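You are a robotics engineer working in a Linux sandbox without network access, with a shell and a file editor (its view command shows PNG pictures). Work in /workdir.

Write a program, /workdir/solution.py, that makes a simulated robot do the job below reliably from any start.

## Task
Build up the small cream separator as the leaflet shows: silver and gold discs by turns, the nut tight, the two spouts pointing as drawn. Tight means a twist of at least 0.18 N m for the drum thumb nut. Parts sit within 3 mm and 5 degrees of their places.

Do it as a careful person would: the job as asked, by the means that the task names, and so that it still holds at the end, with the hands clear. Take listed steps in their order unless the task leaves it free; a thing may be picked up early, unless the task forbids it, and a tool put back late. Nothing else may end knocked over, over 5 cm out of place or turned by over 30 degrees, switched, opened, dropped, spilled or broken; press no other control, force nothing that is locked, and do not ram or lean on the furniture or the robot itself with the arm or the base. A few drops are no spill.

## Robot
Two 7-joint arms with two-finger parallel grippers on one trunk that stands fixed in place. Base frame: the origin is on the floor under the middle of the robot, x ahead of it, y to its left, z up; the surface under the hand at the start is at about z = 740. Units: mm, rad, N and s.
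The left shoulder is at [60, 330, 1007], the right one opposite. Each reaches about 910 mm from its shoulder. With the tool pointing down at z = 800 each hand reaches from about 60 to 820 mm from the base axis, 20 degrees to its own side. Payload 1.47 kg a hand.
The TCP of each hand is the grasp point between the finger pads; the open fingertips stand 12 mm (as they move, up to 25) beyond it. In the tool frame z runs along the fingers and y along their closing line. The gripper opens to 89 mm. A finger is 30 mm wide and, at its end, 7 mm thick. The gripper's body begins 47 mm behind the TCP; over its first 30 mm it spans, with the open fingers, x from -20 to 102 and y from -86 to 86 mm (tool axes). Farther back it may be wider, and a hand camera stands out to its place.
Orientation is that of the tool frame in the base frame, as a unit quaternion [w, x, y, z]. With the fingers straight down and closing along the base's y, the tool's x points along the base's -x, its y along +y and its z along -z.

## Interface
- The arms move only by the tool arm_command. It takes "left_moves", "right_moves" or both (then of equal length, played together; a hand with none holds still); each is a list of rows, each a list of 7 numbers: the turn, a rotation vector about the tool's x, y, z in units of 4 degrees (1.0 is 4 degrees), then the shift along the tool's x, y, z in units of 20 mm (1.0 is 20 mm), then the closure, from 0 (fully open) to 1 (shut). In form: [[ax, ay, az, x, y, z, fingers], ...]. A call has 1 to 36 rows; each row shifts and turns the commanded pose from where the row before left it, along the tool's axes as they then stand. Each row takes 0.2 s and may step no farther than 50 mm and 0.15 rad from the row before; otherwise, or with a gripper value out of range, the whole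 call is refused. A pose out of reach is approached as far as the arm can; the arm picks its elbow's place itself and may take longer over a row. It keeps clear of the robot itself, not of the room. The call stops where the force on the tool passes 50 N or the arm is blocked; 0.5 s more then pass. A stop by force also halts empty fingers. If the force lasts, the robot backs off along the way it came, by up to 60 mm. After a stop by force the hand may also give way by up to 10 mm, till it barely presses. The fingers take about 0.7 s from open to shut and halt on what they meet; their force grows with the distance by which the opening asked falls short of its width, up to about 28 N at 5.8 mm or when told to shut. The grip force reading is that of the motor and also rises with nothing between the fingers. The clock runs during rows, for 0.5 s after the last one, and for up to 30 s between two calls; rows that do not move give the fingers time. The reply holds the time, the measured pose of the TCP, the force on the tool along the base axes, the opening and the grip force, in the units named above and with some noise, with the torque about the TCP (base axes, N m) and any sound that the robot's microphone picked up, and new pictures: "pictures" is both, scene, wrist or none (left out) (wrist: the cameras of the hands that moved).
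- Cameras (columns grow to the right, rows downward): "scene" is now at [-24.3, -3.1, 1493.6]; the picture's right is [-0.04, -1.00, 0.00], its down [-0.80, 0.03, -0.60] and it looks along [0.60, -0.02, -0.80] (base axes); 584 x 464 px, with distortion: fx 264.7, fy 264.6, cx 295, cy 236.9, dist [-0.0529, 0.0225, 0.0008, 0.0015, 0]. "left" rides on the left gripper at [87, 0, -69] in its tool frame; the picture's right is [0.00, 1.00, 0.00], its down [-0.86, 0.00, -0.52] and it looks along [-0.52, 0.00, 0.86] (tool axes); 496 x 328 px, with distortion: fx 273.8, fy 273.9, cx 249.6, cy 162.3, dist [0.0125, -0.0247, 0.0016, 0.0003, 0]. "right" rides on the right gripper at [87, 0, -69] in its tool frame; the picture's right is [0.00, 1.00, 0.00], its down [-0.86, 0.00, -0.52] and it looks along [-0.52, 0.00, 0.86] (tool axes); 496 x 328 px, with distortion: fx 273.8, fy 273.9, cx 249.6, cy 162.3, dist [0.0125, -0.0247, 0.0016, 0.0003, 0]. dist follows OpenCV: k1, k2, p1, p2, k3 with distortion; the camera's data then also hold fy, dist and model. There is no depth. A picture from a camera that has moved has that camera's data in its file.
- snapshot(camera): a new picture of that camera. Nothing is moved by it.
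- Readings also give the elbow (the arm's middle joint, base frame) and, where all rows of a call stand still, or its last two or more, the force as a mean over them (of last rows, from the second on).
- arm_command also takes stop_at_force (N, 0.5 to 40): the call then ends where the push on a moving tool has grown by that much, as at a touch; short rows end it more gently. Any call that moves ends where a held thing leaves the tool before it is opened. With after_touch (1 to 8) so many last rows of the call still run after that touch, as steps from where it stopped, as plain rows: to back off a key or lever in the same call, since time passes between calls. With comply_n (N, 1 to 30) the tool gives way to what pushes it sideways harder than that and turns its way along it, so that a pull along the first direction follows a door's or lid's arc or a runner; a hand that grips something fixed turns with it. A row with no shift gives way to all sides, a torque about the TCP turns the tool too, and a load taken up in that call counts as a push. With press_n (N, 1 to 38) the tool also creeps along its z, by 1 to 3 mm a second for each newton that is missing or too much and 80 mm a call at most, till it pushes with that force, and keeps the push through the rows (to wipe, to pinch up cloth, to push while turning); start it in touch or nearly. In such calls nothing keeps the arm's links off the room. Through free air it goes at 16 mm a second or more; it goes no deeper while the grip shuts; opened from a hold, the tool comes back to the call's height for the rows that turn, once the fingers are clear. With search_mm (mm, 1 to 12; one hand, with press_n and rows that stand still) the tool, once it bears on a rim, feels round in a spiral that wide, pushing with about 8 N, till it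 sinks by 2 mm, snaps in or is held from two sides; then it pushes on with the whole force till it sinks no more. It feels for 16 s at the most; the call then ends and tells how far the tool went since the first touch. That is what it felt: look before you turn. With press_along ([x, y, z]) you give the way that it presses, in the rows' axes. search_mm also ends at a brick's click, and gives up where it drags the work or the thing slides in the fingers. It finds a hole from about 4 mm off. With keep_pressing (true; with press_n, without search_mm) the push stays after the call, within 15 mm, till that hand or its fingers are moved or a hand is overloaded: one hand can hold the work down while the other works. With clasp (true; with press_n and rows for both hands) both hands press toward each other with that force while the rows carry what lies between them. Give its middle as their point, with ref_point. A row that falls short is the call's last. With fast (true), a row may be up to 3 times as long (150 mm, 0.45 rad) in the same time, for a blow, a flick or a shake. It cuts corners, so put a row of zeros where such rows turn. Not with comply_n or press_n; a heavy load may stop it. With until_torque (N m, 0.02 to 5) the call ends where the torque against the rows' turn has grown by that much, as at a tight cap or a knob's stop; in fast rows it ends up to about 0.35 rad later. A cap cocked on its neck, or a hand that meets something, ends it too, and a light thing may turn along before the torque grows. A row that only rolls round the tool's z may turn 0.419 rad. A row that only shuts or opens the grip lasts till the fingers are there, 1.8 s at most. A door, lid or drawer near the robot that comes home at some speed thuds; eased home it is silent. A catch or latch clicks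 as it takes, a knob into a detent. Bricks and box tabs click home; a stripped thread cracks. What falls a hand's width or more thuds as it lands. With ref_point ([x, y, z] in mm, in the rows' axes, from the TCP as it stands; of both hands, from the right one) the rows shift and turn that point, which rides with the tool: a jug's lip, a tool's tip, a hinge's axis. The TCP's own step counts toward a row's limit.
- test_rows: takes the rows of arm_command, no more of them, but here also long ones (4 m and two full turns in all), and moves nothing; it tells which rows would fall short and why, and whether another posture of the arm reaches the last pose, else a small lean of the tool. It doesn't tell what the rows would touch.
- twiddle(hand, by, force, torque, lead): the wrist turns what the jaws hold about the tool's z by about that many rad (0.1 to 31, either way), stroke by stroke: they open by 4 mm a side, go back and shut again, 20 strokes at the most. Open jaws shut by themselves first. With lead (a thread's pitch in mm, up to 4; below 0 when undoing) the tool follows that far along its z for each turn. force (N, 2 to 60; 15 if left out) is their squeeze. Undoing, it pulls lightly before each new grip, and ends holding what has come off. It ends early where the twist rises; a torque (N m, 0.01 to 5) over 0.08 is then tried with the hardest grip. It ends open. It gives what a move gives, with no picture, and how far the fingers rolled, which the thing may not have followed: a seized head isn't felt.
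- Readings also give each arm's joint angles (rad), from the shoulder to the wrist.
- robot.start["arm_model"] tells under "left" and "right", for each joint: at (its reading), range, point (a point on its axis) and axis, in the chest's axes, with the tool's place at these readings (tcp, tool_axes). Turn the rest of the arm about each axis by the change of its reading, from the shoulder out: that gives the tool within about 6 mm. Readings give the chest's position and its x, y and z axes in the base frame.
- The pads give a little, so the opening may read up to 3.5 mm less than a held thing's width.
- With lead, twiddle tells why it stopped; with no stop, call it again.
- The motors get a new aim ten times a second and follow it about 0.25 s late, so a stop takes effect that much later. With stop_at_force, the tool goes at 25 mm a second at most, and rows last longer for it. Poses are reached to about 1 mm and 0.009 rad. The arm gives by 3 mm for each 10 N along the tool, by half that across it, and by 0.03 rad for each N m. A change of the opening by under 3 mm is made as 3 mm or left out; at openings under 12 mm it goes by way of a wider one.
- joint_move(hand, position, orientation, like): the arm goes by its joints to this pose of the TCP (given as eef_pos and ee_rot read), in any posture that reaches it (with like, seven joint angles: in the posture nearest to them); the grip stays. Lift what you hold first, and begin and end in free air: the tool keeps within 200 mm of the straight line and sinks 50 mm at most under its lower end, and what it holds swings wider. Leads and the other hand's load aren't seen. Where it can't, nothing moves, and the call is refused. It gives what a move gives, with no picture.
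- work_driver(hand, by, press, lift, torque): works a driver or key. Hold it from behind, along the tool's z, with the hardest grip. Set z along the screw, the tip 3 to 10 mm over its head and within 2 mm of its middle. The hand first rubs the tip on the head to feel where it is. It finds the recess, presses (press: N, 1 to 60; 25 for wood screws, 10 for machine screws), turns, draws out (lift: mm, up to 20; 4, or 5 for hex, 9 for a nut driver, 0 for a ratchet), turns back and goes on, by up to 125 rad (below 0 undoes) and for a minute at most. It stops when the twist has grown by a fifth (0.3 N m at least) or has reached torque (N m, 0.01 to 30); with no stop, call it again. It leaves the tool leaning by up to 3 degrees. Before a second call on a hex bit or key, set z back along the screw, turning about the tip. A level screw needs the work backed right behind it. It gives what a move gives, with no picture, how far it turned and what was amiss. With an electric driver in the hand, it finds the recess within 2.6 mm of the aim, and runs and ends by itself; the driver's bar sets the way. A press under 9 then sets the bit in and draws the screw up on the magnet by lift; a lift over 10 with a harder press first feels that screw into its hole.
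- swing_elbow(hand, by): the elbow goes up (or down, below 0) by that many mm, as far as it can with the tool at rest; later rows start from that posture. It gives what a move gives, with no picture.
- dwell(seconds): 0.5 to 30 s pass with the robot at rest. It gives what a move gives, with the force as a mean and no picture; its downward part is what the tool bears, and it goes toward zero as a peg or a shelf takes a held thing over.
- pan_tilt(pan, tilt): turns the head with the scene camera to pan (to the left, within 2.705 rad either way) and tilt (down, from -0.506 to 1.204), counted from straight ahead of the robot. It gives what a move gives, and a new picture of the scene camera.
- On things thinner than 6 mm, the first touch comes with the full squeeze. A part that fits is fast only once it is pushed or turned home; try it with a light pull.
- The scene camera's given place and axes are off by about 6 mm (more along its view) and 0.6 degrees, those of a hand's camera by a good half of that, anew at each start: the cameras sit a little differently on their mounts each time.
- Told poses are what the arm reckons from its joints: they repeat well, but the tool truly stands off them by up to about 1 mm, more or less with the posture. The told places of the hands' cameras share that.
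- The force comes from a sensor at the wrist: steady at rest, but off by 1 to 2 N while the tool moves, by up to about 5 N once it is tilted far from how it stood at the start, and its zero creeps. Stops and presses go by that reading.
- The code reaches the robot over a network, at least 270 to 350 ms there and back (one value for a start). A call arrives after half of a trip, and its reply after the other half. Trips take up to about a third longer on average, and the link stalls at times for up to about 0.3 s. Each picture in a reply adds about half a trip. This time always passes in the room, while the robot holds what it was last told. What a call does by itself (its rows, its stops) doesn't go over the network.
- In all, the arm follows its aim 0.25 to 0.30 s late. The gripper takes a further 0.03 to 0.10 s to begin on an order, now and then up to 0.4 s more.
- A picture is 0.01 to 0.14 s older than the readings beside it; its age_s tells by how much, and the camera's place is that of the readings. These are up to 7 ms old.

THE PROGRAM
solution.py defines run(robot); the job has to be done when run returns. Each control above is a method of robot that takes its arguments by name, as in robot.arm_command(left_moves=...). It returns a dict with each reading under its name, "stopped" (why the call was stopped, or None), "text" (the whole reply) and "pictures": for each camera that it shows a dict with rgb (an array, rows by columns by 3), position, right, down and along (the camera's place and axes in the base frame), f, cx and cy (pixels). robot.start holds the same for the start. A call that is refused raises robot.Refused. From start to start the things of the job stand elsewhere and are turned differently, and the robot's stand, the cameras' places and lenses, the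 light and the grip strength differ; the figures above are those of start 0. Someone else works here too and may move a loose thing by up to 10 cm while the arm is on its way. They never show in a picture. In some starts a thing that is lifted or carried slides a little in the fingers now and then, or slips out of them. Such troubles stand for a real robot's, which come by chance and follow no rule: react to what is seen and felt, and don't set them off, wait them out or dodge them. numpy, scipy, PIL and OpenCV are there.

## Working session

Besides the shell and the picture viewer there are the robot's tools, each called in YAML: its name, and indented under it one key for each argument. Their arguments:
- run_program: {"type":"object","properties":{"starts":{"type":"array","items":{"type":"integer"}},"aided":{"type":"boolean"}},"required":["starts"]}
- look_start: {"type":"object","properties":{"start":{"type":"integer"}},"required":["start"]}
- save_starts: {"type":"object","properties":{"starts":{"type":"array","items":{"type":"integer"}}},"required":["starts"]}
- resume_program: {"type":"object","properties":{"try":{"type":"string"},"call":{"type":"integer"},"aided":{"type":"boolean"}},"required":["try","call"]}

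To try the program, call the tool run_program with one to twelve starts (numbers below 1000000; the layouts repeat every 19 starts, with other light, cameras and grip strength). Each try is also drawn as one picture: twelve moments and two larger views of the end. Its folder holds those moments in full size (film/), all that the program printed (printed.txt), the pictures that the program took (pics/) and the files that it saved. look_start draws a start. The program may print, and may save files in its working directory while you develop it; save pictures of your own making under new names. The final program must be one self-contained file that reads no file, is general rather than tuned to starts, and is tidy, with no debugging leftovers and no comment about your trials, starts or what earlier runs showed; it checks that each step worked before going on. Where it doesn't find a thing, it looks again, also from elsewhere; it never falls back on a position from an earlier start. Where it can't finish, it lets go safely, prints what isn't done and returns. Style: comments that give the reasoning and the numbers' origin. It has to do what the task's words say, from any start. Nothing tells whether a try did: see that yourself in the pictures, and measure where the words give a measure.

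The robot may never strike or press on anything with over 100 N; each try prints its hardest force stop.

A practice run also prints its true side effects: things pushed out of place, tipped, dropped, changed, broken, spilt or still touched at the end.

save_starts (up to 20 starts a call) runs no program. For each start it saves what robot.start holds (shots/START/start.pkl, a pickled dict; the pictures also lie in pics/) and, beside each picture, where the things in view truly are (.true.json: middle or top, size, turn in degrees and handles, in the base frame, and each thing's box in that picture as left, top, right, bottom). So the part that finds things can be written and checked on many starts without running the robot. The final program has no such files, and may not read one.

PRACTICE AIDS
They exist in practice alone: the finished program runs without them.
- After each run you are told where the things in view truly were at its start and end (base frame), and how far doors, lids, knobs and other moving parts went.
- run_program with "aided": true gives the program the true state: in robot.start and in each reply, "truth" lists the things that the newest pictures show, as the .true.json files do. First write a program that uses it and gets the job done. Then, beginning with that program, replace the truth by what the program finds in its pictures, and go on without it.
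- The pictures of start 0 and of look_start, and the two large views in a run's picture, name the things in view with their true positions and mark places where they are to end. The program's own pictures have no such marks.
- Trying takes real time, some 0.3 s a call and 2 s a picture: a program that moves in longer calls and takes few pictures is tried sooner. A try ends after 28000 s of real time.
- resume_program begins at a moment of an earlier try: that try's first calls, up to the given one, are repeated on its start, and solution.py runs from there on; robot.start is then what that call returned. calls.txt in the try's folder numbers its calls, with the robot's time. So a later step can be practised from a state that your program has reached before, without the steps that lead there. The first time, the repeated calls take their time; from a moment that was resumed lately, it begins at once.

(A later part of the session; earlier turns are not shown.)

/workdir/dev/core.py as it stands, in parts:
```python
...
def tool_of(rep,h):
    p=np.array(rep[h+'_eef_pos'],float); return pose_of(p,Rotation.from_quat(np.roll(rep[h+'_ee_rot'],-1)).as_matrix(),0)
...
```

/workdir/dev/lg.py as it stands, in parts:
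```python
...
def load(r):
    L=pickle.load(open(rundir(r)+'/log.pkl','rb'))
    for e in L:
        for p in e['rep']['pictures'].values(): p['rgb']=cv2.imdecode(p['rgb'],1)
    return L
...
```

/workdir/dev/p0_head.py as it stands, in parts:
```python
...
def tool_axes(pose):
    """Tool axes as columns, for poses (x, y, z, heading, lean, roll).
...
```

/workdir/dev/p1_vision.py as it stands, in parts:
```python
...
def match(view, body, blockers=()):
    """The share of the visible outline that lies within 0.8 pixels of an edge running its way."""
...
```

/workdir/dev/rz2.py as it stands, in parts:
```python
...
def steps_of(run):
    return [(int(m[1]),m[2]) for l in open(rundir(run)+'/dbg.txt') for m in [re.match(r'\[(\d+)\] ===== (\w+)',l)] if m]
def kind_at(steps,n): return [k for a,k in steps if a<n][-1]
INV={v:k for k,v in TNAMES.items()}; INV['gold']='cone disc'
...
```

run_program:
  starts: [19,20,21,22,23,24,25,26,27,28,29,30]
  aided: true

```text
start 19: the program ran to its end; ended at 817 s after 227 calls; force stops 0; side effects: none; picture: runs/014_start19/film.png
truly, at the start (base frame, mm): drum base middle [410.0, 112.0, 779.0], turned 74.0 degrees; cone disc middle [485.0, 314.0, 771.0], turned -110.0 degrees; cone disc middle [431.0, 426.0, 771.0], turned -110.0 degrees; cone disc middle [372.0, 261.0, 771.0], turned -110.0 degrees; cone disc middle [455.0, 231.0, 771.0], turned -110.0 degrees; cone disc middle [402.0, 343.0, 771.0], turned -110.0 degrees; top disc middle [514.0, 396.0, 775.0], turned -110.0 degrees; drum hood middle [409.0, -40.0, 770.0], turned -78.0 degrees; milk spout middle [408.0, -219.0, 759.0], turned -87.0 degrees; cream spout middle [589.0, -114.0, 760.0], turned 176.0 degrees; float chamber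 middle [492.0, -398.0, 762.0], turned -10.0 degrees; float middle [641.0, -352.0, 752.0], turned 78.0 degrees; milk tank middle [798.0, 233.0, 794.0], turned 46.0 degrees; drum thumb nut middle [525.0, 149.0, 746.0], turned -61.0 degrees; peg board middle [443.0, 328.0, 760.0], turned -110.0 degrees; separator stand crank middle [652.0, 0.0, 781.0], turned to 0.0 degrees (shut 0.0, open 360.0)
truly, at the end (base frame, mm): milk spout middle [528.0, 24.0, 863.0], turned 134.0 degrees; cream spout middle [526.0, -23.0, 893.0], turned -135.0 degrees; float chamber middle [549.0, 0.0, 926.0], turned 28.0 degrees; milk tank middle [550.0, 0.0, 995.0], turned 19.0 degrees; peg board middle [443.0, 328.0, 760.0], turned -110.0 degrees
truly, parts that move: separator stand crank turns from 0 (shut) to 360 (open) degrees: 0 at the start, 0 to 0 on the way, 0 at the end
The separator is built up.
calls 227 cpu 40.4

start 20: the program ran to its end; ended at 884 s after 243 calls; force stops 0; side effects: none; picture: runs/014_start20/film.png
truly, at the start (base frame, mm): drum base middle [636.0, -55.0, 779.0], turned 158.0 degrees; cone disc middle [413.0, 195.0, 771.0], turned -96.0 degrees; cone disc middle [335.0, 292.0, 771.0], turned -96.0 degrees; cone disc middle [316.0, 117.0, 771.0], turned -96.0 degrees; cone disc middle [403.0, 107.0, 771.0], turned -96.0 degrees; cone disc middle [325.0, 204.0, 771.0], turned -96.0 degrees; top disc middle [422.0, 282.0, 775.0], turned -96.0 degrees; drum hood middle [362.0, -87.0, 770.0], turned -31.0 degrees; milk spout middle [354.0, -312.0, 759.0], turned 140.0 degrees; cream spout middle [572.0, -277.0, 759.0], turned 118.0 degrees; float chamber middle [372.0, -524.0, 762.0], turned -131.0 degrees; float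 middle [615.0, -474.0, 752.0], turned -20.0 degrees; milk tank middle [659.0, 218.0, 794.0], turned -96.0 degrees; drum thumb nut middle [537.0, 39.0, 746.0], turned -44.0 degrees; peg board middle [369.0, 199.0, 760.0], turned -96.0 degrees; separator stand crank middle [602.0, -100.0, 781.0], turned to 0.0 degrees (shut 0.0, open 360.0)
truly, at the end (base frame, mm): milk spout middle [475.0, -78.0, 863.0], turned 137.0 degrees; cream spout middle [476.0, -125.0, 893.0], turned -133.0 degrees; float chamber middle [499.0, -100.0, 926.0], turned -73.0 degrees; milk tank middle [500.0, -100.0, 995.0], turned -129.0 degrees
truly, parts that move: separator stand crank turns from 0 (shut) to 360 (open) degrees: 0 at the start, 0 to 0 on the way, -0 at the end
Trouble: the cream spout has gone from under the hand.
The separator is built up.
calls 243 cpu 43.3

start 21: the program ran to its end; ended at 793 s after 230 calls; force stops 0; side effects: none; picture: runs/014_start21/film.png
truly, at the start (base frame, mm): drum base middle [429.0, -51.0, 779.0], turned -92.0 degrees; cone disc middle [526.0, 154.0, 771.0], turned -90.0 degrees; cone disc middle [438.0, 241.0, 771.0], turned -90.0 degrees; cone disc middle [438.0, 65.0, 771.0], turned -90.0 degrees; cone disc middle [526.0, 66.0, 771.0], turned -90.0 degrees; cone disc middle [438.0, 153.0, 771.0], turned -90.0 degrees; top disc middle [526.0, 242.0, 775.0], turned -90.0 degrees; drum hood middle [724.0, -17.0, 770.0], turned 121.0 degrees; milk spout middle [447.0, -206.0, 759.0], turned 80.0 degrees; cream spout middle [711.0, -259.0, 759.0], turned -93.0 degrees; float chamber middle [488.0, -602.0, 762.0], turned 23.0 degrees; float middle [671.0, -399.0, 752.0], turned -160.0 degrees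; milk tank middle [806.0, 225.0, 794.0], turned -151.0 degrees; drum thumb nut middle [641.0, 65.0, 746.0], turned 158.0 degrees; peg board middle [482.0, 153.0, 760.0], turned -90.0 degrees
truly, at the end (base frame, mm): milk spout middle [576.0, -127.0, 863.0], turned 136.0 degrees; cream spout middle [576.0, -173.0, 893.0], turned -134.0 degrees; float chamber middle [600.0, -150.0, 926.0], turned 64.0 degrees; milk tank middle [600.0, -150.0, 995.0], turned 176.0 degrees
truly, parts that move: separator stand crank turns from 0 (shut) to 360 (open) degrees: 0 at the start, 0 to 0 on the way, 0 at the end
The separator is built up.
calls 230 cpu 43.0

start 22: the program ran to its end; ended at 1490 s after 391 calls; force stops 0; side effects: sep tank on the floor; picture: runs/014_start22/film.png
truly, at the start (base frame, mm): drum base middle [524.0, -147.0, 779.0], turned -25.0 degrees; cone disc middle [581.0, 196.0, 771.0], turned -87.0 degrees; cone disc middle [488.0, 279.0, 771.0], turned -87.0 degrees; cone disc middle [497.0, 103.0, 771.0], turned -87.0 degrees; cone disc middle [585.0, 108.0, 771.0], turned -87.0 degrees; cone disc middle [493.0, 191.0, 771.0], turned -87.0 degrees; top disc middle [576.0, 283.0, 775.0], turned -87.0 degrees; drum hood middle [486.0, -253.0, 770.0], turned 71.0 degrees; milk spout middle [511.0, -396.0, 759.0], turned -180.0 degrees; cream spout middle [730.0, -329.0, 759.0], turned -160.0 degrees; float chamber middle [489.0, -544.0, 762.0], turned 171.0 degrees; float middle [784.0, -461.0, 752.0], turned -84.0 degrees; milk tank middle [908.0, 171.0, 794.0], turned 68.0 degrees; drum thumb nut middle [546.0, -26.0, 746.0], turned -127.0 degrees; peg board middle [537.0, 193.0, 760.0], turned -87.0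 degrees
truly, at the end (base frame, mm): drum base middle [650.0, -100.0, 874.0], turned 0.0 degrees; drum hood middle [650.0, -100.0, 873.0], turned 82.0 degrees; milk spout middle [527.0, -203.0, 809.0], turned 152.0 degrees; cream spout middle [530.0, -210.0, 777.0], turned 127.0 degrees; float chamber middle [534.0, -272.0, 762.0], turned 169.0 degrees; float middle [533.0, -273.0, 752.0], turned 83.0 degrees; milk tank middle [-37.0, -605.0, 54.0], turned -38.0 degrees; drum thumb nut middle [650.0, -100.0, 910.0], turned -39.0 degrees
truly, parts that move: separator stand crank turns from 0 (shut) to 360 (open) degrees: 0 at the start, 0 to 0 on the way, 0 at the end
Trouble: the milk tank does not sit right.
Trouble: the milk tank was not found.
Trouble: the milk tank was not found.
Trouble: the milk tank was not found.
Trouble: the milk tank was not found.
Trouble: the milk tank was not found.
Not done: milk tank.
calls 391 cpu 68.5

start 23: the program ran to its end; ended at 910 s after 257 calls; force stops 0; side effects: none; picture: runs/014_start23/film.png
truly, at the start (base frame, mm): drum base middle [722.0, 67.0, 779.0], turned 114.0 degrees; cone disc middle [477.0, 66.0, 771.0], turned -89.0 degrees; cone disc middle [388.0, 153.0, 771.0], turned -89.0 degrees; cone disc middle [390.0, -23.0, 771.0], turned -89.0 degrees; cone disc middle [478.0, -22.0, 771.0], turned -89.0 degrees; cone disc middle [389.0, 65.0, 771.0], turned -89.0 degrees; top disc middle [476.0, 154.0, 775.0], turned -89.0 degrees; drum hood middle [447.0, -172.0, 770.0], turned 50.0 degrees; milk spout middle [404.0, -371.0, 759.0], turned -89.0 degrees; cream spout middle [632.0, -340.0, 759.0], turned 18.0 degrees; float chamber middle [427.0, -589.0, 762.0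], turned 78.0 degrees; float middle [652.0, -488.0, 752.0], turned -1.0 degrees; milk tank middle [689.0, 247.0, 794.0], turned -167.0 degrees; drum thumb nut middle [767.0, -49.0, 746.0], turned -103.0 degrees; separator stand crank middle [652.0, -150.0, 781.0], turned to 0.0 degrees (shut 0.0, open 360.0); peg board middle [433.0, 66.0, 760.0], turned -89.0 degrees
truly, at the end (base frame, mm): milk spout middle [527.0, -125.0, 863.0], turned 133.0 degrees; cream spout middle [526.0, -174.0, 893.0], turned -136.0 degrees; float chamber middle [550.0, -150.0, 926.0], turned 124.0 degrees; milk tank middle [549.0, -150.0, 995.0], turned 156.0 degrees
truly, parts that move: separator stand crank turns from 0 (shut) to 360 (open) degrees: 0 at the start, 0 to 0 on the way, 0 at the end
Trouble: the left hand stopped short (stopped in row 12 (left hand): the held thing left the tool; the commanded pose is now the measured one).
The separator is built up.
calls 257 cpu 46.4

start 24: the program ran to its end; ended at 863 s after 251 calls; force stops 0; side effects: none; picture: runs/014_start24/film.png
truly, at the start (base frame, mm): drum base middle [423.0, -84.0, 779.0], turned -87.0 degrees; cone disc middle [558.0, 109.0, 771.0], turned -96.0 degrees; cone disc middle [479.0, 205.0, 771.0], turned -96.0 degrees; cone disc middle [462.0, 30.0, 771.0], turned -96.0 degrees; cone disc middle [549.0, 21.0, 771.0], turned -96.0 degrees; cone disc middle [470.0, 118.0, 771.0], turned -96.0 degrees; top disc middle [567.0, 196.0, 775.0], turned -96.0 degrees; drum hood middle [448.0, -221.0, 770.0], turned -5.0 degrees; milk spout middle [465.0, -398.0, 759.0], turned -51.0 degrees; cream spout middle [690.0, -317.0, 759.0], turned -73.0 degrees; float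 chamber middle [501.0, -635.0, 762.0], turned 64.0 degrees; milk tank middle [758.0, 204.0, 794.0], turned 126.0 degrees; drum thumb nut middle [784.0, -68.0, 746.0], turned 78.0 degrees; peg board middle [514.0, 113.0, 760.0], turned -96.0 degrees
truly, at the end (base frame, mm): milk spout middle [576.0, -127.0, 863.0], turned 135.0 degrees; cream spout middle [576.0, -173.0, 893.0], turned -135.0 degrees; float chamber middle [599.0, -150.0, 926.0], turned 107.0 degrees; milk tank middle [599.0, -150.0, 995.0], turned 94.0 degrees
truly, parts that move: separator stand crank turns from 0 (shut) to 360 (open) degrees: 0 at the start, 0 to 0 on the way, 0 at the end
Trouble: the drum base is not where it was.
The separator is built up.
calls 251 cpu 44.7

start 25: the program ran to its end; ended at 873 s after 242 calls; force stops 0; side effects: none; picture: runs/014_start25/film.png
truly, at the start (base frame, mm): drum base middle [415.0, -105.0, 779.0], turned 53.0 degrees; cone disc middle [478.0, 151.0, 771.0], turned -88.0 degrees; cone disc middle [387.0, 235.0, 771.0], turned -88.0 degrees; cone disc middle [393.0, 60.0, 771.0], turned -88.0 degrees; cone disc middle [481.0, 63.0, 771.0], turned -88.0 degrees; cone disc middle [390.0, 148.0, 771.0], turned -88.0 degrees; top disc middle [475.0, 239.0, 775.0], turned -88.0 degrees; drum hood middle [662.0, -196.0, 770.0], turned 165.0 degrees; milk spout middle [406.0, -332.0, 759.0], turned 116.0 degrees; cream spout middle [624.0, -361.0, 759.0], turned 143.0 degrees; float chamber middle [534.0, -673.0, 762.0], turned 8.0 degrees; float middle [629.0, -553.0, 752.0], turned -118.0 degrees; milk tank middle [751.0, 137.0, 794.0], turned -84.0 degrees; drum thumb nut middle [542.0, -35.0, 746.0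], turned 168.0 degrees; peg board middle [434.0, 149.0, 760.0], turned -88.0 degrees; separator stand crank middle [652.0, -150.0, 781.0], turned to 0.0 degrees (shut 0.0, open 360.0)
truly, at the end (base frame, mm): milk spout middle [525.0, -128.0, 863.0], turned 137.0 degrees; cream spout middle [526.0, -173.0, 893.0], turned -135.0 degrees; float chamber middle [549.0, -151.0, 926.0], turned 53.0 degrees; milk tank middle [549.0, -151.0, 995.0], turned -113.0 degrees
truly, parts that move: separator stand crank turns from 0 (shut) to 360 (open) degrees: 0 at the start, 0 to 0 on the way, 0 at the end
Trouble: the float chamber is not where it was.
The separator is built up.
calls 242 cpu 44.2

start 26: the program ran to its end; ended at 905 s after 262 calls; force stops 0; side effects: none; picture: runs/014_start26/film.png
truly, at the start (base frame, mm): drum base middle [455.0, 27.0, 779.0], turned -25.0 degrees; cone disc middle [596.0, 250.0, 771.0], turned -98.0 degrees; cone disc middle [521.0, 350.0, 771.0], turned -98.0 degrees; cone disc middle [497.0, 175.0, 771.0], turned -98.0 degrees; cone disc middle [584.0, 163.0, 771.0], turned -98.0 degrees; cone disc middle [509.0, 262.0, 771.0], turned -98.0 degrees; top disc middle [608.0, 338.0, 775.0], turned -98.0 degrees; drum hood middle [474.0, -125.0, 770.0], turned -48.0 degrees; milk spout middle [511.0, -291.0, 759.0], turned -104.0 degrees; cream spout middle [714.0, -236.0, 759.0], turned -94.0 degrees; float chamber middle [459.0, -501.0, 762.0], turned 144.0 degrees; float middle [619.0, -446.0, 752.0], turned -145.0 degrees; milk tank middle [778.0, -13.0, 794.0], turned 27.0 degrees; drum thumb nut middle [576.0, 1.0, 746.0], turned 107.0 degrees; peg board middle [553.0, 256.0, 760.0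], turned -98.0 degrees
truly, at the end (base frame, mm): drum base middle [600.0, -100.0, 874.0], turned 0.0 degrees; cone disc middle [600.0, -100.0, 864.0], turned -115.0 degrees; cone disc middle [600.0, -100.0, 869.0], turned -98.0 degrees; cone disc middle [600.0, -100.0, 859.0], turned -115.0 degrees; top disc middle [600.0, -99.0, 883.0], turned -140.0 degrees; drum hood middle [600.0, -101.0, 873.0], turned -88.0 degrees; milk spout middle [575.0, -78.0, 863.0], turned 137.0 degrees; cream spout middle [577.0, -124.0, 893.0], turned -134.0 degrees; float chamber middle [600.0, -101.0, 926.0], turned 177.0 degrees; milk tank middle [600.0, -101.0, 995.0], turned 26.0 degrees; drum thumb nut middle [600.0, -100.0, 910.0], turned 161.0 degrees
truly, parts that move: separator stand crank turns from 0 (shut) to 360 (open) degrees: 0 at the start, 0 to 0 on the way, 0 at the end
Trouble: the right hand stopped short (stopped in row 7 (right hand): the held thing left the tool; the commanded pose is now the measured one).
Trouble: the right hand stopped short (stopped in row 5 (right hand): the held thing left the tool; the commanded pose is now the measured one).
Trouble: the float chamber is not where it was.
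The separator is built up.
calls 262 cpu 44.3

start 27: the program ran to its end; ended at 971 s after 267 calls; force stops 0; side effects: none; picture: runs/014_start27/film.png
truly, at the start (base frame, mm): drum base middle [734.0, -29.0, 779.0], turned 73.0 degrees; cone disc middle [505.0, 100.0, 771.0], turned -92.0 degrees; cone disc middle [420.0, 191.0, 771.0], turned -92.0 degrees; cone disc middle [414.0, 15.0, 771.0], turned -92.0 degrees; cone disc middle [502.0, 12.0, 771.0], turned -92.0 degrees; cone disc middle [417.0, 103.0, 771.0], turned -92.0 degrees; top disc middle [508.0, 188.0, 775.0], turned -92.0 degrees; drum hood middle [486.0, -93.0, 770.0], turned 38.0 degrees; milk spout middle [517.0, -273.0, 759.0], turned -67.0 degrees; cream spout middle [709.0, -299.0, 759.0], turned -114.0 degrees; float chamber middle [532.0, -549.0, 762.0], turned -162.0 degrees; float middle [723.0, -524.0, 752.0], turned 165.0 degrees; milk tank middle [715.0, 322.0, 794.0], turned -180.0 degrees; drum thumb nut middle [607.0, 30.0, 746.0], turned 74.0 degrees; peg board middle [461.0, 101.0, 760.0], turned -92.0 degrees
truly, at the end (base frame, mm): drum base middle [600.0, -100.0, 874.0], turned 90.0 degrees; cone disc middle [600.0, -101.0, 863.0], turned -110.0 degrees; cone disc middle [600.0, -100.0, 868.0], turned -123.0 degrees; cone disc middle [600.0, -101.0, 854.0], turned -108.0 degrees; cone disc middle [600.0, -100.0, 858.0], turned -110.0 degrees; cone disc middle [600.0, -99.0, 873.0], turned -117.0 degrees; top disc middle [600.0, -100.0, 883.0], turned -114.0 degrees; drum hood middle [624.0, 2.0, 770.0], turned -94.0 degrees; milk spout middle [517.0, -273.0, 759.0], turned -67.0 degrees; cream spout middle [709.0, -299.0,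 759.0], turned -114.0 degrees; float chamber middle [532.0, -549.0, 762.0], turned -162.0 degrees; float middle [723.0, -524.0, 752.0], turned 165.0 degrees; milk tank middle [715.0, 322.0, 794.0], turned -180.0 degrees; drum thumb nut middle [607.0, 30.0, 746.0], turned 74.0 degrees
truly, parts that move: separator stand crank turns from 0 (shut) to 360 (open) degrees: 0 at the start, 0 to 0 on the way, 0 at the end
Trouble: the right hand stopped short (stopped in row 5 (right hand): the held thing left the tool; the commanded pose is now the measured one).
Trouble: the drum hood was not found.
Trouble: the drum hood was not found.
Trouble: the drum hood was not found.
Trouble: the drum hood was not found.
Trouble: the drum hood was not found.
Not done: drum hood, thumb nut, milk spout, cream spout, float chamber, float, milk tank.
calls 267 cpu 59.6

start 28: the program ran to its end; ended at 854 s after 233 calls; force stops 0; side effects: none; picture: runs/014_start28/film.png
truly, at the start (base frame, mm): drum base middle [485.0, 8.0, 779.0], turned -147.0 degrees; cone disc middle [572.0, 209.0, 771.0], turned -85.0 degrees; cone disc middle [477.0, 289.0, 771.0], turned -85.0 degrees; cone disc middle [492.0, 114.0, 771.0], turned -85.0 degrees; cone disc middle [580.0, 121.0, 771.0], turned -85.0 degrees; cone disc middle [485.0, 201.0, 771.0], turned -85.0 degrees; top disc middle [565.0, 296.0, 775.0], turned -85.0 degrees; drum hood middle [512.0, -120.0, 770.0], turned 153.0 degrees; milk spout middle [531.0, -309.0, 759.0], turned 165.0 degrees; cream spout middle [753.0, -320.0, 759.0], turned 131.0 degrees; float chamber middle [611.0, -558.0, 762.0], turned 67.0 degrees; float middle [758.0, -508.0, 752.0], turned -11.0 degrees; milk tank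 middle [730.0, 226.0, 794.0], turned 89.0 degrees; drum thumb nut middle [565.0, -9.0, 746.0], turned 171.0 degrees; peg board middle [529.0, 205.0, 760.0], turned -85.0 degrees
truly, at the end (base frame, mm): milk spout middle [625.0, -76.0, 863.0], turned 137.0 degrees; cream spout middle [626.0, -124.0, 893.0], turned -134.0 degrees; float chamber middle [650.0, -100.0, 926.0], turned 100.0 degrees; milk tank middle [651.0, -100.0, 995.0], turned 82.0 degrees
truly, parts that move: separator stand crank turns from 0 (shut) to 360 (open) degrees: 0 at the start, 0 to 0 on the way, 0 at the end
The separator is built up.
calls 233 cpu 42.4

start 29: the program ran to its end; ended at 1023 s after 285 calls; force stops 0; side effects: none; picture: runs/014_start29/film.png
truly, at the start (base frame, mm): drum base middle [380.0, -14.0, 779.0], turned -18.0 degrees; cone disc middle [473.0, 194.0, 771.0], turned -93.0 degrees; cone disc middle [390.0, 287.0, 771.0], turned -93.0 degrees; cone disc middle [380.0, 111.0, 771.0], turned -93.0 degrees; cone disc middle [468.0, 106.0, 771.0], turned -93.0 degrees; cone disc middle [385.0, 199.0, 771.0], turned -93.0 degrees; top disc middle [478.0, 281.0, 775.0], turned -93.0 degrees; drum hood middle [379.0, -141.0, 770.0], turned -19.0 degrees; milk spout middle [389.0, -303.0, 759.0], turned 77.0 degrees; cream spout middle [557.0, -358.0, 759.0], turned 96.0 degrees; float chamber middle [541.0, -562.0, 762.0], turned -152.0 degrees; float middle [706.0, -70.0, 752.0], turned 78.0 degrees; milk tank middle [736.0, 130.0, 794.0], turned 76.0 degrees; drum thumb nut middle [568.0, -169.0, 746.0], turned -50.0 degrees; separator stand crank middle [602.0, -100.0, 781.0], turned to 0.0 degrees (shut 0.0, open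 360.0); peg board middle [429.0, 196.0, 760.0], turned -93.0 degrees
truly, at the end (base frame, mm): milk spout middle [476.0, -76.0, 863.0], turned 135.0 degrees; cream spout middle [475.0, -124.0, 893.0], turned -133.0 degrees; float chamber middle [499.0, -100.0, 926.0], turned -109.0 degrees; milk tank middle [500.0, -101.0, 995.0], turned 48.0 degrees
truly, parts that move: separator stand crank turns from 0 (shut) to 360 (open) degrees: 0 at the start, 0 to 0 on the way, 0 at the end
Trouble: the drum hood does not go down into its place.
Trouble: the fingers met something over the milk spout.
The separator is built up.
calls 285 cpu 44.8

start 30: the program ran to its end; ended at 1028 s after 274 calls; force stops 0; side effects: none; picture: runs/014_start30/film.png
truly, at the start (base frame, mm): drum base middle [354.0, -26.0, 779.0], turned -128.0 degrees; cone disc middle [363.0, 280.0, 771.0], turned -80.0 degrees; cone disc middle [261.0, 351.0, 771.0], turned -80.0 degrees; cone disc middle [292.0, 178.0, 771.0], turned -80.0 degrees; cone disc middle [379.0, 193.0, 771.0], turned -80.0 degrees; cone disc middle [277.0, 264.0, 771.0], turned -80.0 degrees; top disc middle [347.0, 367.0, 775.0], turned -80.0 degrees; drum hood middle [518.0, 137.0, 770.0], turned 128.0 degrees; milk spout middle [278.0, -221.0, 759.0], turned -104.0 degrees; cream spout middle [476.0, -241.0, 759.0], turned 13.0 degrees; float chamber middle [343.0, -487.0, 762.0], turned -9.0 degrees; float middle [567.0, -444.0, 752.0], turned 133.0 degrees; milk tank middle [694.0, 204.0, 794.0], turned -98.0 degrees; drum thumb nut middle [388.0, 57.0, 746.0], turned -107.0 degrees; separator stand crank middle [552.0, -50.0, 781.0], turned to 0.0 degrees (shut 0.0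, open 360.0); peg board middle [320.0, 272.0, 760.0], turned -80.0 degrees
truly, at the end (base frame, mm): drum base middle [450.0, -50.0, 874.0], turned -90.0 degrees; cone disc middle [449.0, -50.0, 868.0], turned -126.0 degrees; cone disc middle [449.0, -50.0, 854.0], turned -108.0 degrees; cone disc middle [449.0, -49.0, 858.0], turned -93.0 degrees; top disc middle [449.0, -50.0, 883.0], turned -131.0 degrees; drum hood middle [636.0, 31.0, 770.0], turned -62.0 degrees; milk spout middle [278.0, -221.0, 759.0], turned -104.0 degrees; cream spout middle [476.0, -241.0, 759.0], turned 13.0 degrees; float chamber middle [343.0, -487.0, 762.0], turned -9.0 degrees; float middle [567.0, -444.0, 752.0], turned 133.0 degrees; milk tank middle [695.0, 204.0, 794.0], turned -97.0 degrees; drum thumb nut middle [388.0, 57.0, 746.0], turned -107.0 degrees; peg board middle [320.0, 272.0, 760.0], turned -80.0 degrees
truly, parts that move: separator stand crank turns from 0 (shut) to 360 (open) degrees: 0 at the start, 0 to 0 on the way, 0 at the end
Trouble: the left hand stopped short (stopped in row 11 (left hand): the held thing left the tool; the commanded pose is now the measured one).
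Trouble: the drum hood was not found.
Trouble: the drum hood was not found.
Trouble: the drum hood was not found.
Trouble: the drum hood was not found.
Trouble: the drum hood was not found.
Not done: drum hood, thumb nut, milk spout, cream spout, float chamber, float, milk tank.
calls 274 cpu 59.1
```

```bash
cd /workdir/runs; echo 22; grep -n "===== float" 014_start22/dbg.txt; sed -n '/===== chamber/,/search/p' 014_start22/dbg.txt | cut -c1-200; for s in 27 30; do echo $s; sed -n '/===== hood/,$p' 014_start$s/dbg.txt | cut -c1-200 | head -16; done; cd ../dev; python3 drops.py 14:23 14:26 14:27 14:30
```

```text
22
158:[211] ===== float right [ 785.56 -458.95  780.9   -10.07   16.      0.  ] [650.73 -99.08 963.9   21.35  16.     0.  ] -47.27
[198] ===== chamber right [ 456.13 -587.64  793.83  -36.53    0.      0.  ] [ 660.97 -152.5   957.79   11.35    0.      0.  ] -55.85
[199] look chamber [ 1.05 -0.96  0.13] 0.95 0.98
[201] down 0.94 0.74
[202] gap 5.8 20.9 [ 0.   0.1 -0.5]
[202] shut [ 1.64 -2.65 -0.  ] 0.95 -0.16
[203] held [-0.34 -0.28 -0.3 ] tip 0.29 0.88 0.34 0.95 5.8
[204] held [-0.39  0.33  0.13] tip 0.15 0.93 0.67 0.95 5.8
[205] held [-0.62  0.3   0.49] tip 0.23 0.95 0.55 0.95 5.8
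[208] placed 0.3 [ 0.   0.4 -0.2] 5.8
[211] check chamber [-0.67  0.63  0.37] tip 0.19 0.93 1.0
[211] ===== float right [ 785.56 -458.95  780.9   -10.07   16.      0.  ] [650.73 -99.08 963.9   21.35  16.     0.  ] -47.27
[212] look float [ 0.48 -1.95  0.09] 0.71 1.0
[214] down 0.65 0.63
[215] gap 13.7 14.4 [ 0.1 -0.2  0. ]
[215] shut [ 0.7  -1.05  0.  ] 0.52 0.06
[216] held [ 4.89 -0.12 -4.67] tip 0.4 0.49 0.42 0.52 13.7
[217] held [-0.69  0.41 -0.65] tip 1.35 0.56 0.19 0.52 13.7
[218] held [ 3.92 -0.24 -4.07] tip 1.42 0.6 0.25 0.52 13.7
[221] placed 5.26 [-0.1 -0.4  0.1] 13.7
[222] held [-3.52 -0.09  2.42] tip 1.28 0.49 0.47 0.52 13.7
[223] held [ 0.03 -0.28 -0.64] tip 0.73 0.51 0.4 0.52 13.7
[226] placed 5.36 [ 0.  -0.3  0.2] 13.7
[227]   TEXT arm_command ['the right tool went since the first touch: [0.2, -0.9, -0.2]']
[228] felt 5.06 [-0.3 -0.2 -0.3] 13.7
[229] held [-4.81 -0.19  2.68] tip 1.64 0.56 0.18 0.52 13.7
[230] held [-0.3   0.39  0.43] tip 0.57 0.63 0.43 0.52 13.7
[233] placed 1.22 [-0.2 -0.4 -0.2] 13.7
[236] check float [-0.22  0.55  3.26] tip 1.31 0.59 0.98
[236] ===== tank left [901.49 174.35 851.38 -20.56  46.     0.  ] [ 643.73  -97.38 1052.38  -16.02   46.      0.  ] -17.35
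[238] look tank [ 0.95 -0.23  0.17] 0.77 1.0
[240] down 0.88 0.69
[241] gap 24.1 17.1 [ 0.8 -3.2  1. ]
[241] shut [0.04 0.69 0.  ] 0.87 -0.04
[242] held [-0.21  0.29 -0.21] tip 0.17 0.88 0.77 0.87 24.1
[243] held [ 0.16  0.13 -0.14] tip 0.14 0.88 0.74 0.87 24.1
[244] held [0.12 0.16 0.22] tip 0.21 0.85 0.6 0.87 24.1
[246] placed 7.6 [ 0.3 -3.   1. ] 24.1
[247] held [ 0.1  -0.15 -0.03] tip 0.22 0.87 0.74 0.87 24.1
[248] held [ 0.23 -0.51  0.05] tip 0.19 0.88 0.67 0.87 24.1
[250] placed 7.5 [ 0.7 -2.9  0.9] 24.1
[251]   TEXT arm_command ['the left tool went since the first touch: [-2.5, -6.2, -8.2]', 'stopped in row 3 (left hand): it sank and bears again, or is held from two sides; the commanded pose is now t
[252] felt -1.1 [ 1.  -2.   1.4] 24.1
[255] check tank [-1.59 -1.84 -5.96] tip 0.38 0.43 1.0
[256] check tank [-1.23 -3.14 -4.12] tip 0.14 0.51 1.0
[257] check tank [-1.24 -2.91 -4.17] tip 0.26 0.49 1.0
[257] TROUBLE the milk tank does not sit right
[262] search ['tank'] [650.28 -99.26 740.  ] 0
27
[122] ===== hood right [485.44 -93.81 775.58 -50.94   0.     0.  ] [600.64 -99.48 878.29  23.11   0.     0.  ] -49.62
[123] look hood [ 0.78 -0.23  0.45] 1.0 0.99
[125] down 0.98 0.49
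[126] gap 68.0 20.9 [ 0.1 -0.1 -0.3]
[126] shut [-0.43 -0.5   0.  ] 0.99 -0.08
[127] held [ 0.46  0.1  -0.35] tip 0.52 0.98 0.42 0.99 68.0
[128]   TEXT arm_command ['stopped in row 5 (right hand): the held thing left the tool; the commanded pose is now the measured one']
[128] TROUBLE the right hand stopped short (stopped in row 5 (right hand): the held thing left the tool; the commanded pose is now the measured one)
[134] check hood [-0.    0.   -4.88] tip 0.14 0.47 0.21
[135] check hood [-0.    0.   -4.42] tip 0.32 0.39 0.19
[136] check hood [-0.    0.   -7.58] tip 0.15 0.33 0.23
[136] search ['hood'] [483.1 -93.9 740. ] 0
[137] search ['hood'] [ 600.23 -100.77  740.  ] 0
[138] search ['hood'] [483.1 -93.9 740. ] 70
[139] search ['hood'] [ 600.23 -100.77  740.  ] 70
[140] search ['hood'] [483.1 -93.9 740. ] -70
30
[125] ===== hood left [517.73 137.01 775.59 -22.86   0.     0.  ] [449.84 -49.23 878.33 -44.2    0.     0.  ] -55.1
[126] look hood [0.18 0.55 0.54] 1.0 1.0
[128] down 0.99 0.33
[129] gap 67.7 27.5 [-0.2 -0.2  0.4]
[129] shut [ 0.19 -0.01  0.  ] 0.5 0.03
[130] held [ 0.28  0.19 -0.44] tip 0.09 1.0 0.75 0.5 67.7
[131]   TEXT arm_command ['stopped in row 11 (left hand): the held thing left the tool; the commanded pose is now the measured one']
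[131] TROUBLE the left hand stopped short (stopped in row 11 (left hand): the held thing left the tool; the commanded pose is now the measured one)
[137] check hood [-0.   -0.   -4.79] tip 0.15 0.38 0.23
[138] check hood [ 0.   0.  -7.4] tip 0.1 0.36 0.27
[139] check hood [-0.    0.   -7.18] tip 0.27 0.43 0.22
[139] search ['hood'] [479.6  37.  740. ] 0
[140] search ['hood'] [449.84 -49.23 740.  ] 0
[142] search ['hood'] [479.6  37.  740. ] 70
[144] search ['hood'] [449.84 -49.23 740.  ] 70
[146] search ['hood'] [479.6  37.  740. ] -70
14:23 32 base rows 16 h 205 d_stand 91 -> (array([628., -52., 779.]), 'moved', 34, 'z0', 0.0, 'tilt', 0) []
14:26 127 hood rows 18 h 126 d_stand 126 -> (array([ 599., -101.,  965.]), 'moved', 125, 'z0', 195.0, 'tilt', 0) ['right hand stopped short (st']
14:26 183 milk rows 5 h 79 d_stand 131 -> (array([ 514., -287.,  789.]), 'moved', 77, 'z0', 30.0, 'tilt', 0) ['float chamber is not where i']
14:27 128 hood rows 21 h 127 d_stand 117 -> (array([624.,   2., 770.]), 'moved', 170, 'z0', -18.0, 'tilt', 122) ['drum hood was not found', 'drum hood was not found', 'drum hood was not found', 'drum hood was not found', 'drum hood was not found']
14:30 131 hood rows 15 h 231 d_stand 92 -> (array([639.,  35., 770.]), 'moved', 159, 'z0', -25.0, 'tilt', 122) ['drum hood was not found', 'drum hood was not found', 'drum hood was not found', 'drum hood was not found', 'drum hood was not found']
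```

```bash
cd /workdir/runs; sed -n '/===== hood/,/===== cream/p' 014_start29/dbg.txt | cut -c1-190; cat ../dev/lg.py
```

```text
[120] ===== hood right [ 378.57 -141.27  775.56   60.66    0.      0.  ] [ 500.19 -100.6   878.6    27.54    0.      0.  ] -54.44
[122] look hood [0.05 0.39 0.44] 1.0 0.99
[124] down 0.71 0.23
[125] gap 67.0 27.3 [-0.2  0.1  0.2]
[125] shut [0. 0. 0.] 0.0 0.0
[126] held [-7.12 -0.09 -6.5 ] tip 12.1 0.39 0.0 0.5 67.0
[127] held [-2.44  0.43  2.78] tip 0.57 0.49 0.36 0.5 67.0
[128] held [-2.17  0.26  2.97] tip 0.52 0.5 0.16 0.5 67.0
[130] placed 38.01 [-1.1 -0.5  0.2] 67.0
[131] held [0. 0. 0.] tip 0.0 0.47 0.47 0.5 67.0
[132] held [ 0.06 -0.47  0.02] tip 0.4 0.6 0.55 0.5 67.0
[134] placed 38.41 [-0.9 -0.4 -0.8] 67.0
[135]   TEXT arm_command ['the right tool went since the first touch: [-0.7, 0.3, -31.1]', 'stopped in row 3 (right hand): it sank and bears again, or is held from two sides; the commanded p
[136] felt 4.01 [-0.4  0.   1.1] 67.0
[137] held [ 4.83 -1.53 -2.15] tip 1.02 0.97 0.17 0.5 67.0
[138] held [ 0.11 -0.54  0.16] tip 0.34 0.97 0.86 0.5 67.0
[141] placed 7.75 [-0.5 -0.6  0.8] 67.0
[142]   TEXT arm_command ['the right tool went since the first touch: [-2.1, -3.5, -1.5]']
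[143] felt 5.15 [0.2 0.7 1. ] 67.0
[144] TROUBLE the drum hood does not go down into its place
[153] check hood [-0.   -0.   -6.33] tip 0.08 0.42 0.21
[154] check hood [0.   0.   5.61] tip 0.13 0.43 0.15
[155] check hood [ -0.   -0.  -11.9] tip 0.65 0.42 0.23
[155] search ['hood'] [ 378.62 -140.89  740.  ] 0
[156]   stock hood [ 379. -141.  740.] 1.0
[156] ===== hood right [ 379.   -140.81  775.59   60.69    0.      0.  ] [ 500.19 -100.6   878.6    27.54    0.      0.  ] -54.44
[157] look hood [-0.53  0.18  0.38] 1.0 1.0
[159] down 1.0 0.29
[160] gap 67.0 28.3 [-0.7  0.1  0.4]
[160] shut [-0.22  1.06  0.  ] 0.5 -0.01
[161] held [ 0.17 -0.02 -1.18] tip 0.31 1.0 0.27 0.5 67.0
[162] held [-0.11  0.07 -1.06] tip 0.45 1.0 0.21 0.5 67.0
[163] held [ 0.16 -0.06 -0.92] tip 0.34 1.0 0.91 0.5 67.0
[166] placed 0.54 [-0.3  0.1  0.5] 67.0
[169] check hood [ 0.   -0.    0.89] tip 0.86 0.87 1.0
[169] ===== nut right [ 567.31 -167.98  768.2   -42.28    0.      0.  ] [ 500.19 -100.6   931.27   27.54    0.      0.  ] -45.3
[170] look nut [ 0.25 -0.31 -0.02] 0.98 1.0
[172] down 0.98 1.0
[173] gap 26.6 27.7 [-0.1  1.3  3.6]
[173] shut [0.78 0.03 0.  ] 0.99 0.14
[174] held [-1.79  0.08  1.96] tip 0.87 0.98 0.59 0.99 26.6
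[175] held [ 0.11 -0.37 -0.14] tip 0.18 1.0 0.82 0.99 26.6
[176] held [ 1.02 -0.22 -1.13] tip 0.49 1.0 0.72 0.99 26.6
[178] placed 9.65 [-0.6 -0.2  0.1] 26.6
[180] twiddle None 10.0 [499.4  -99.6  939.4   -5.73   0.33   0.25] nut [0.04 0.1  6.97] 0.99
[183] twiddle None 10.0 [499.4  -99.4  930.8  -38.64  -0.62   0.39] nut [0.07 0.04 3.46] 0.98
[186] twiddle None 10.0 [499.8  -99.6  929.2  -71.77  -0.84  -0.6 ] nut [0.16 0.01 0.48] 0.96
[188]   TEXT twiddle ['stopped: the twist at the wrist rose to the torque asked for']
[189] twiddle the twist at the wrist rose to the torque asked for 0.18 [499.4  -99.8  932.   -96.89   0.16   0.01] nut [ 0.04 -0.01  0.4 ] 0.98
[191]   TEXT twiddle ['stopped: the twist at the wrist rose to the torque asked for']
[192] twiddle the twist at the wrist rose to the torque asked for 0.02 [ 499.7   -99.5   933.1  -104.38    0.18   -0.14] nut [-0.06 -0.01  0.74] 0.99
[198] check nut [-0.    0.    1.18] tip 1.36 0.82 0.98
[198] ===== milk right [ 398.9  -387.12  788.81   18.99    0.      0.  ] [ 553.04 -113.05  892.82   76.74    0.      0.  ] -49.62
[199] look milk [ 0.19  0.69 -0.43] 0.96 1.0
[199]   trough 0.25
[201] TROUBLE the fingers met something over the milk spout
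[206] search ['milk'] [ 381.42 -335.09  740.  ] 0
[207]   stock milk [ 344. -379.  740.] 0.99
[207] ===== milk right [ 390.87 -351.49  788.83  -59.74    0.      0.  ] [502.79 -46.36 892.82  -2.74   0.     0.  ] -45.83
[208] look milk [ 0.01 -0.27 -0.58] 0.97 1.0
[208]   trough 0.5
[210] down 0.99 0.64
[211] gap 5.9 27.2 [-0.5  0.1  0.3]
[211] shut [ 1.42  0.91 -0.  ] 0.93 0.04
[212] held [0.21 0.27 0.27] tip 0.22 0.95 0.64 0.93 5.9
[213] held [-0.22 -0.37  0.21] tip 0.17 0.96 0.58 0.93 5.9
[214] held [-0.31 -0.13  0.33] tip 0.18 0.94 0.61 0.93 5.9
[217] placed 0.75 [-0.5 -0.2  0.5] 5.9
[220] check milk [-1.07 -0.32  0.53] tip 0.12 0.91 1.0
[220]   trough 134.25
[220] ===== cream right [ 544.35 -442.45  788.9   -16.88    0.      0.  ] [550.59 -80.38 922.82 111.87   0.     0.  ] -47.83
import os; os.environ['OMP_NUM_THREADS']='1'; os.environ['OPENBLAS_NUM_THREADS']='1'
import pickle,glob,json,numpy as np,cv2
from PIL import Image
np.set_printoptions(precision=2,suppress=True,linewidth=200)
def rundir(r):
    r=str(r); a,_,b=r.partition(':'); return glob.glob(f'/workdir/runs/{int(a):03d}_start{b or "*"}')[0]
def load(r):
    L=pickle.load(open(rundir(r)+'/log.pkl','rb'))
    for e in L:
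        for p in e['rep']['pictures'].values(): p['rgb']=cv2.imdecode(p['rgb'],1)
    return L
def sheet(ims,out,cols,labels=None):
    H=max(i.shape[0] for i in ims);W=max(i.shape[1] for i in ims)
    ims=[np.ascontiguousarray(np.pad(i,((0,H-i.shape[0]),(0,W-i.shape[1]),(0,0)))) for i in ims]
    for i,l in zip(ims,labels or []): cv2.putText(i,str(l),(3,15),0,.5,(255,0,255),2)
    while len(ims)%cols: ims.append(ims[0]*0)
    Image.fromarray(np.vstack([np.hstack(ims[i:i+cols]) for i in range(0,len(ims),cols)])).save(out)
if __name__=='__main__':
    import sys
    # lg.py run sel scale cols [crop]
    L=load(sys.argv[1]); sel=sys.argv[2].split(','); sc=float(sys.argv[3]); cols=int(sys.argv[4])
    rng=[range(int(s.split('-')[0]),int(s.split('-')[1])+1) for s in sel if '-' in s]
    crop=[int(v) for v in sys.argv[5].split(',')] if len(sys.argv)>5 else None
    ims=[];lab=[]
    for e in L:
        if e['tag'] in sel or str(e['n']) in sel or any(e['n'] in r for r in rng):
            for c,p in e['rep']['pictures'].items():
                im=p['rgb']
                if crop: im=im[crop[1]:crop[3],crop[0]:crop[2]]
                ims.append(cv2.resize(im,None,fx=sc,fy=sc,interpolation=cv2.INTER_CUBIC if sc>=1 else cv2.INTER_AREA)); lab.append(f"{e['n']} {e['tag']}")
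    sheet(ims,'/workdir/tmp/a.png',cols,lab)
```

```bash
cd /workdir/dev; cat > tt.py <<'E'
# tt.py RUN:start a b names...  : truth changes between calls
from lg import *
import sys
L=load(sys.argv[1]); a,b=int(sys.argv[2]),int(sys.argv[3]); last={}
for e in L[a-1:b]:
    o=[]
    for t in e['rep'].get('truth',[]):
        if any(n==t['name'].split()[-1] for n in sys.argv[4:]):
            v=(np.round(t['centre'],1).tolist(),t['tilt'])
            k=t['name'] if t['name']!='cone disc' else (t['name'],round(t['centre'][0]/20),round(t['centre'][1]/20),round(t['centre'][2]/3))
            if last.get(k)!=v: o.append(f"{t['name']} {v[0]} t{v[1]}"); last[k]=v
    if o: print(e['n'],e['tag'],'; '.join(o))
E
python3 tt.py 14:22 208 266 float tank chamber; python3 lg.py 14:22 215,216,218,236,244,255,256,257 0.8 4
```

```text
208 place float chamber [649.0, -100.0, 927.0] t0; float [784.0, -461.0, 752.0] t0; milk tank [908.0, 171.0, 794.0] t0
209 release float chamber [649.0, -100.0, 926.0] t0
215 shut float [784.0, -461.0, 752.0] t1
216 lift float [784.0, -461.0, 782.0] t1
217 hover float [649.0, -100.0, 981.0] t1
218 place float [649.0, -100.0, 967.0] t1
219 place float [646.0, -102.0, 960.0] t2
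220 place float [646.0, -102.0, 945.0] t2
221 place float chamber [648.0, -100.0, 926.0] t0; float [647.0, -102.0, 935.0] t0
222 place float [646.0, -102.0, 978.0] t0
223 place float [646.0, -102.0, 964.0] t0
224 place float [646.0, -102.0, 962.0] t0
225 place float [646.0, -102.0, 945.0] t0
226 place float [646.0, -102.0, 935.0] t0
227 place float chamber [647.0, -102.0, 926.0] t0; float [647.0, -103.0, 935.0] t0
228 place float [647.0, -104.0, 935.0] t0
229 place float chamber [647.0, -103.0, 926.0] t0; float [646.0, -105.0, 978.0] t1
230 place float [648.0, -102.0, 967.0] t1
231 place float [648.0, -101.0, 966.0] t1
232 place float [648.0, -102.0, 949.0] t1
233 place float [648.0, -102.0, 935.0] t0
234 release float [648.0, -101.0, 935.0] t0
241 shut milk tank [908.0, 172.0, 794.0] t0
242 lift milk tank [908.0, 172.0, 824.0] t0
243 hover milk tank [649.0, -100.0, 1025.0] t0
244 place milk tank [649.0, -100.0, 1011.0] t0
245 place milk tank [650.0, -100.0, 1008.0] t0
246 place milk tank [649.0, -100.0, 1003.0] t1
247 place milk tank [649.0, -100.0, 1025.0] t0
248 place milk tank [650.0, -100.0, 1011.0] t0
249 place milk tank [650.0, -100.0, 1009.0] t0
250 place milk tank [650.0, -100.0, 1003.0] t1
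251 place float chamber [648.0, -105.0, 926.0] t0; float [650.0, -104.0, 935.0] t0; milk tank [647.0, -105.0, 996.0] t1
252 place float chamber [648.0, -105.0, 927.0] t0; milk tank [648.0, -105.0, 995.0] t0
253 release float chamber [648.0, -105.0, 926.0] t0
264 search float chamber [664.0, -90.0, 933.0] t8; float [666.0, -88.0, 941.0] t8; milk tank [672.0, -82.0, 1001.0] t8
265 search float chamber [654.0, -114.0, 932.0] t7; float [656.0, -117.0, 940.0] t7; milk tank [657.0, -123.0, 1000.0] t7
266 search float chamber [534.0, -272.0, 762.0] t180; float [533.0, -273.0, 752.0] t180; milk tank [348.0, -582.0, 1067.0] t25
```

View /workdir/tmp/a.png

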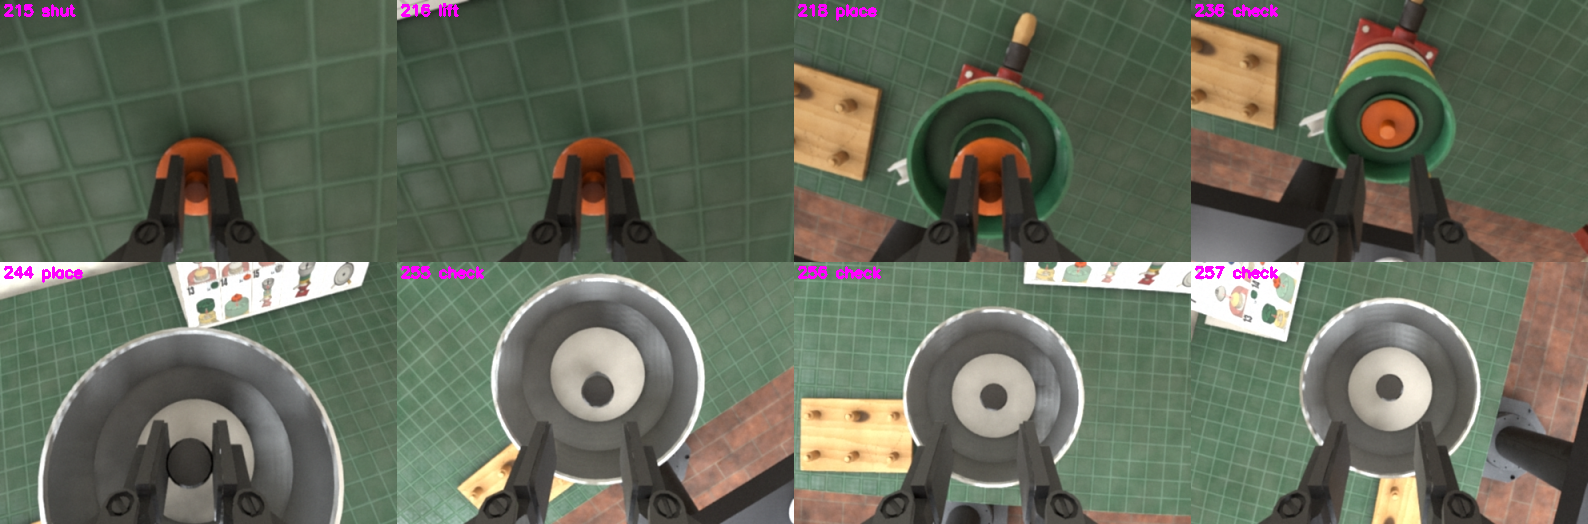

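```bash
cd /workdir/dev; cat rz2.py | head -30; cat > slides.py <<'E'
from rz2 import *
import re
np.set_printoptions(precision=1,suppress=True)
for d in sorted(glob.glob('/workdir/runs/0*')):
    n,s=re.match(r'.*/(\d+)_start(\d+)',d).groups()
    if int(n) not in map(int,sys.argv[1:]) or not os.path.exists(d+'/log.pkl'): continue
    L=pickle.load(open(d+'/log.pkl','rb')); S=steps_of(f'{n}:{s}'); ref=None
    for e in L:
        r=e['rep']
        if e['call']!='arm_command' or e['tag'] not in('shut','lift','hover','place'): continue
        h='right' if 'right_moves' in e['args'] else 'left'; k=kind_at(S,e['n'])
        if e['tag']=='shut': t0=r['time_s']; ref=None; hh=h
        if h!=hh: continue
        if 'left the tool' in (r['stopped'] or ''): print(n,s,e['n'],k,'OUT t',round(r['time_s']-t0,1),'gap',r[h+'_finger_gap'],'F',r[h+'_finger_force'],r['stopped'][:18]); continue
        if not r['pictures']: continue
        p=tool_of(r,h); c=[t for t in r.get('truth',[]) if t['name']==INV[k]]
        if not c: continue
        t=min(c,key=lambda t:np.linalg.norm(np.array(t['centre'])-p[:3])); loc=(np.array(t['centre'])-p[:3])@tool_axes(p)
        if ref is not None and np.linalg.norm(loc-ref)>2.3: print(n,s,e['n'],k,e['tag'],'t',round(r['time_s']-t0,1),'slide',loc-ref,'lean',round(p[4]),'tilt',t['tilt'])
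        ref=loc
E
python3 slides.py 8 9 10 11 12 14
```

```text
from rz import *
import re
def mounts_of(run):
    M={}
    for l in open(rundir(run)+'/dbg.txt'):
        m=re.match(r'\[\d+\] cal (\w+) \d+ \[(.*?)\] \[(.*?)\] \[(.*?)\]',l)
        if m: M[m[1]]=np.r_[np.array(m[2].split(),float),np.radians(np.array(m[3].split(),float))]
    return M
def steps_of(run):
    return [(int(m[1]),m[2]) for l in open(rundir(run)+'/dbg.txt') for m in [re.match(r'\[(\d+)\] ===== (\w+)',l)] if m]
def kind_at(steps,n): return [k for a,k in steps if a<n][-1]
INV={v:k for k,v in TNAMES.items()}; INV['gold']='cone disc'
def true_body(L,v,kind,near):
    T=[t for t in L[v.n-1]['rep']['truth'] if t['name']==INV[kind]]
    if not T: return None
    t=min(T,key=lambda t:np.linalg.norm(np.array(t['centre'])-near))
    f=np.r_[t['centre'][:2],t['foot_top_z'][0]]
    if kind in TROUGHS: f=f-33*toward(t['yaw'])
    return Body(kind,f,yaw=t['yaw'])
RUNS=[f'10:{s}' for s in (1,2,3,7,9)]
if __name__=='__main__':
    D={}
    for run in RUNS:
        L=load(run); M=mounts_of(run); S=steps_of(run)
        for tag in('look','down'):
            for v in views(L,tag,M):
                k=kind_at(S,v.n); b=true_body(L,v,k,v.tool[:3]+tool_axes(v.tool)[:,2]*20-(65*UP if tag=='look' else 0))
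                if b is None: continue
                D.setdefault(k,[]).append((v,fit(v,b,[1,1,.01,1e-4,1e-4])))
    ims=[]Traceback (most recent call last):
  File "/workdir/dev/slides.py", line 7, in <module>
    L=pickle.load(open(d+'/log.pkl','rb')); S=steps_of(f'{n}:{s}'); ref=None
                                              ~~~~~~~~^^^^^^^^^^^^
  File "/workdir/dev/rz2.py", line 10, in steps_of
    return [(int(m[1]),m[2]) for l in open(rundir(run)+'/dbg.txt') for m in [re.match(r'\[(\d+)\] ===== (\w+)',l)] if m]
                                      ~~~~^^^^^^^^^^^^^^^^^^^^^^^^
FileNotFoundError: [Errno 2] No such file or directory: '/workdir/runs/008_start0/dbg.txt'
```

```bash
cd /workdir/dev; sed -i "s#os.path.exists(d+'/log.pkl')#os.path.exists(d+'/dbg.txt')#" slides.py; python3 slides.py 9 10 11 12 14
```

```text
Traceback (most recent call last):
  File "/workdir/dev/slides.py", line 13, in <module>
    if h!=hh: continue
          ^^
NameError: name 'hh' is not defined. Did you mean: 'h'?
```

```bash
cd /workdir/dev; sed -i "s#; ref=None\$#; ref=hh=None#" slides.py; python3 slides.py 9 10 11 12 14; ls ../runs/01[01]*/dbg.txt | wc -l
```

```text
011 1 185 milk hover t 6.7 slide [-0.  -0.2  3.2] lean 0 tilt 2
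011 9 140 hood OUT t 4.6 gap 59.6 F 0.1 stopped in row 1 (
011 9 207 cream hover t 7.3 slide [1.1 1.9 2.5] lean 0 tilt 2
012 12 144 nut OUT t 1.9 gap 18.3 F 0.1 stopped in row 5 (
012 12 196 cream hover t 7.0 slide [0.6 1.  4.1] lean 0 tilt 0
012 8 86 gold OUT t 5.4 gap 48.0 F 0.1 stopped in row 11 
014 23 32 base OUT t 5.7 gap 5.9 F 0.0 stopped in row 12 
014 23 194 milk hover t 9.9 slide [ 0.9 -1.4  7.2] lean 0 tilt 1
014 26 127 hood OUT t 4.5 gap 60.0 F 0.0 stopped in row 7 (
014 26 183 milk OUT t 1.9 gap 0.0 F 19.6 stopped in row 5 (
014 27 128 hood OUT t 4.0 gap 57.6 F 0.0 stopped in row 5 (
014 30 131 hood OUT t 5.4 gap 58.8 F 0.1 stopped in row 11 
12
```

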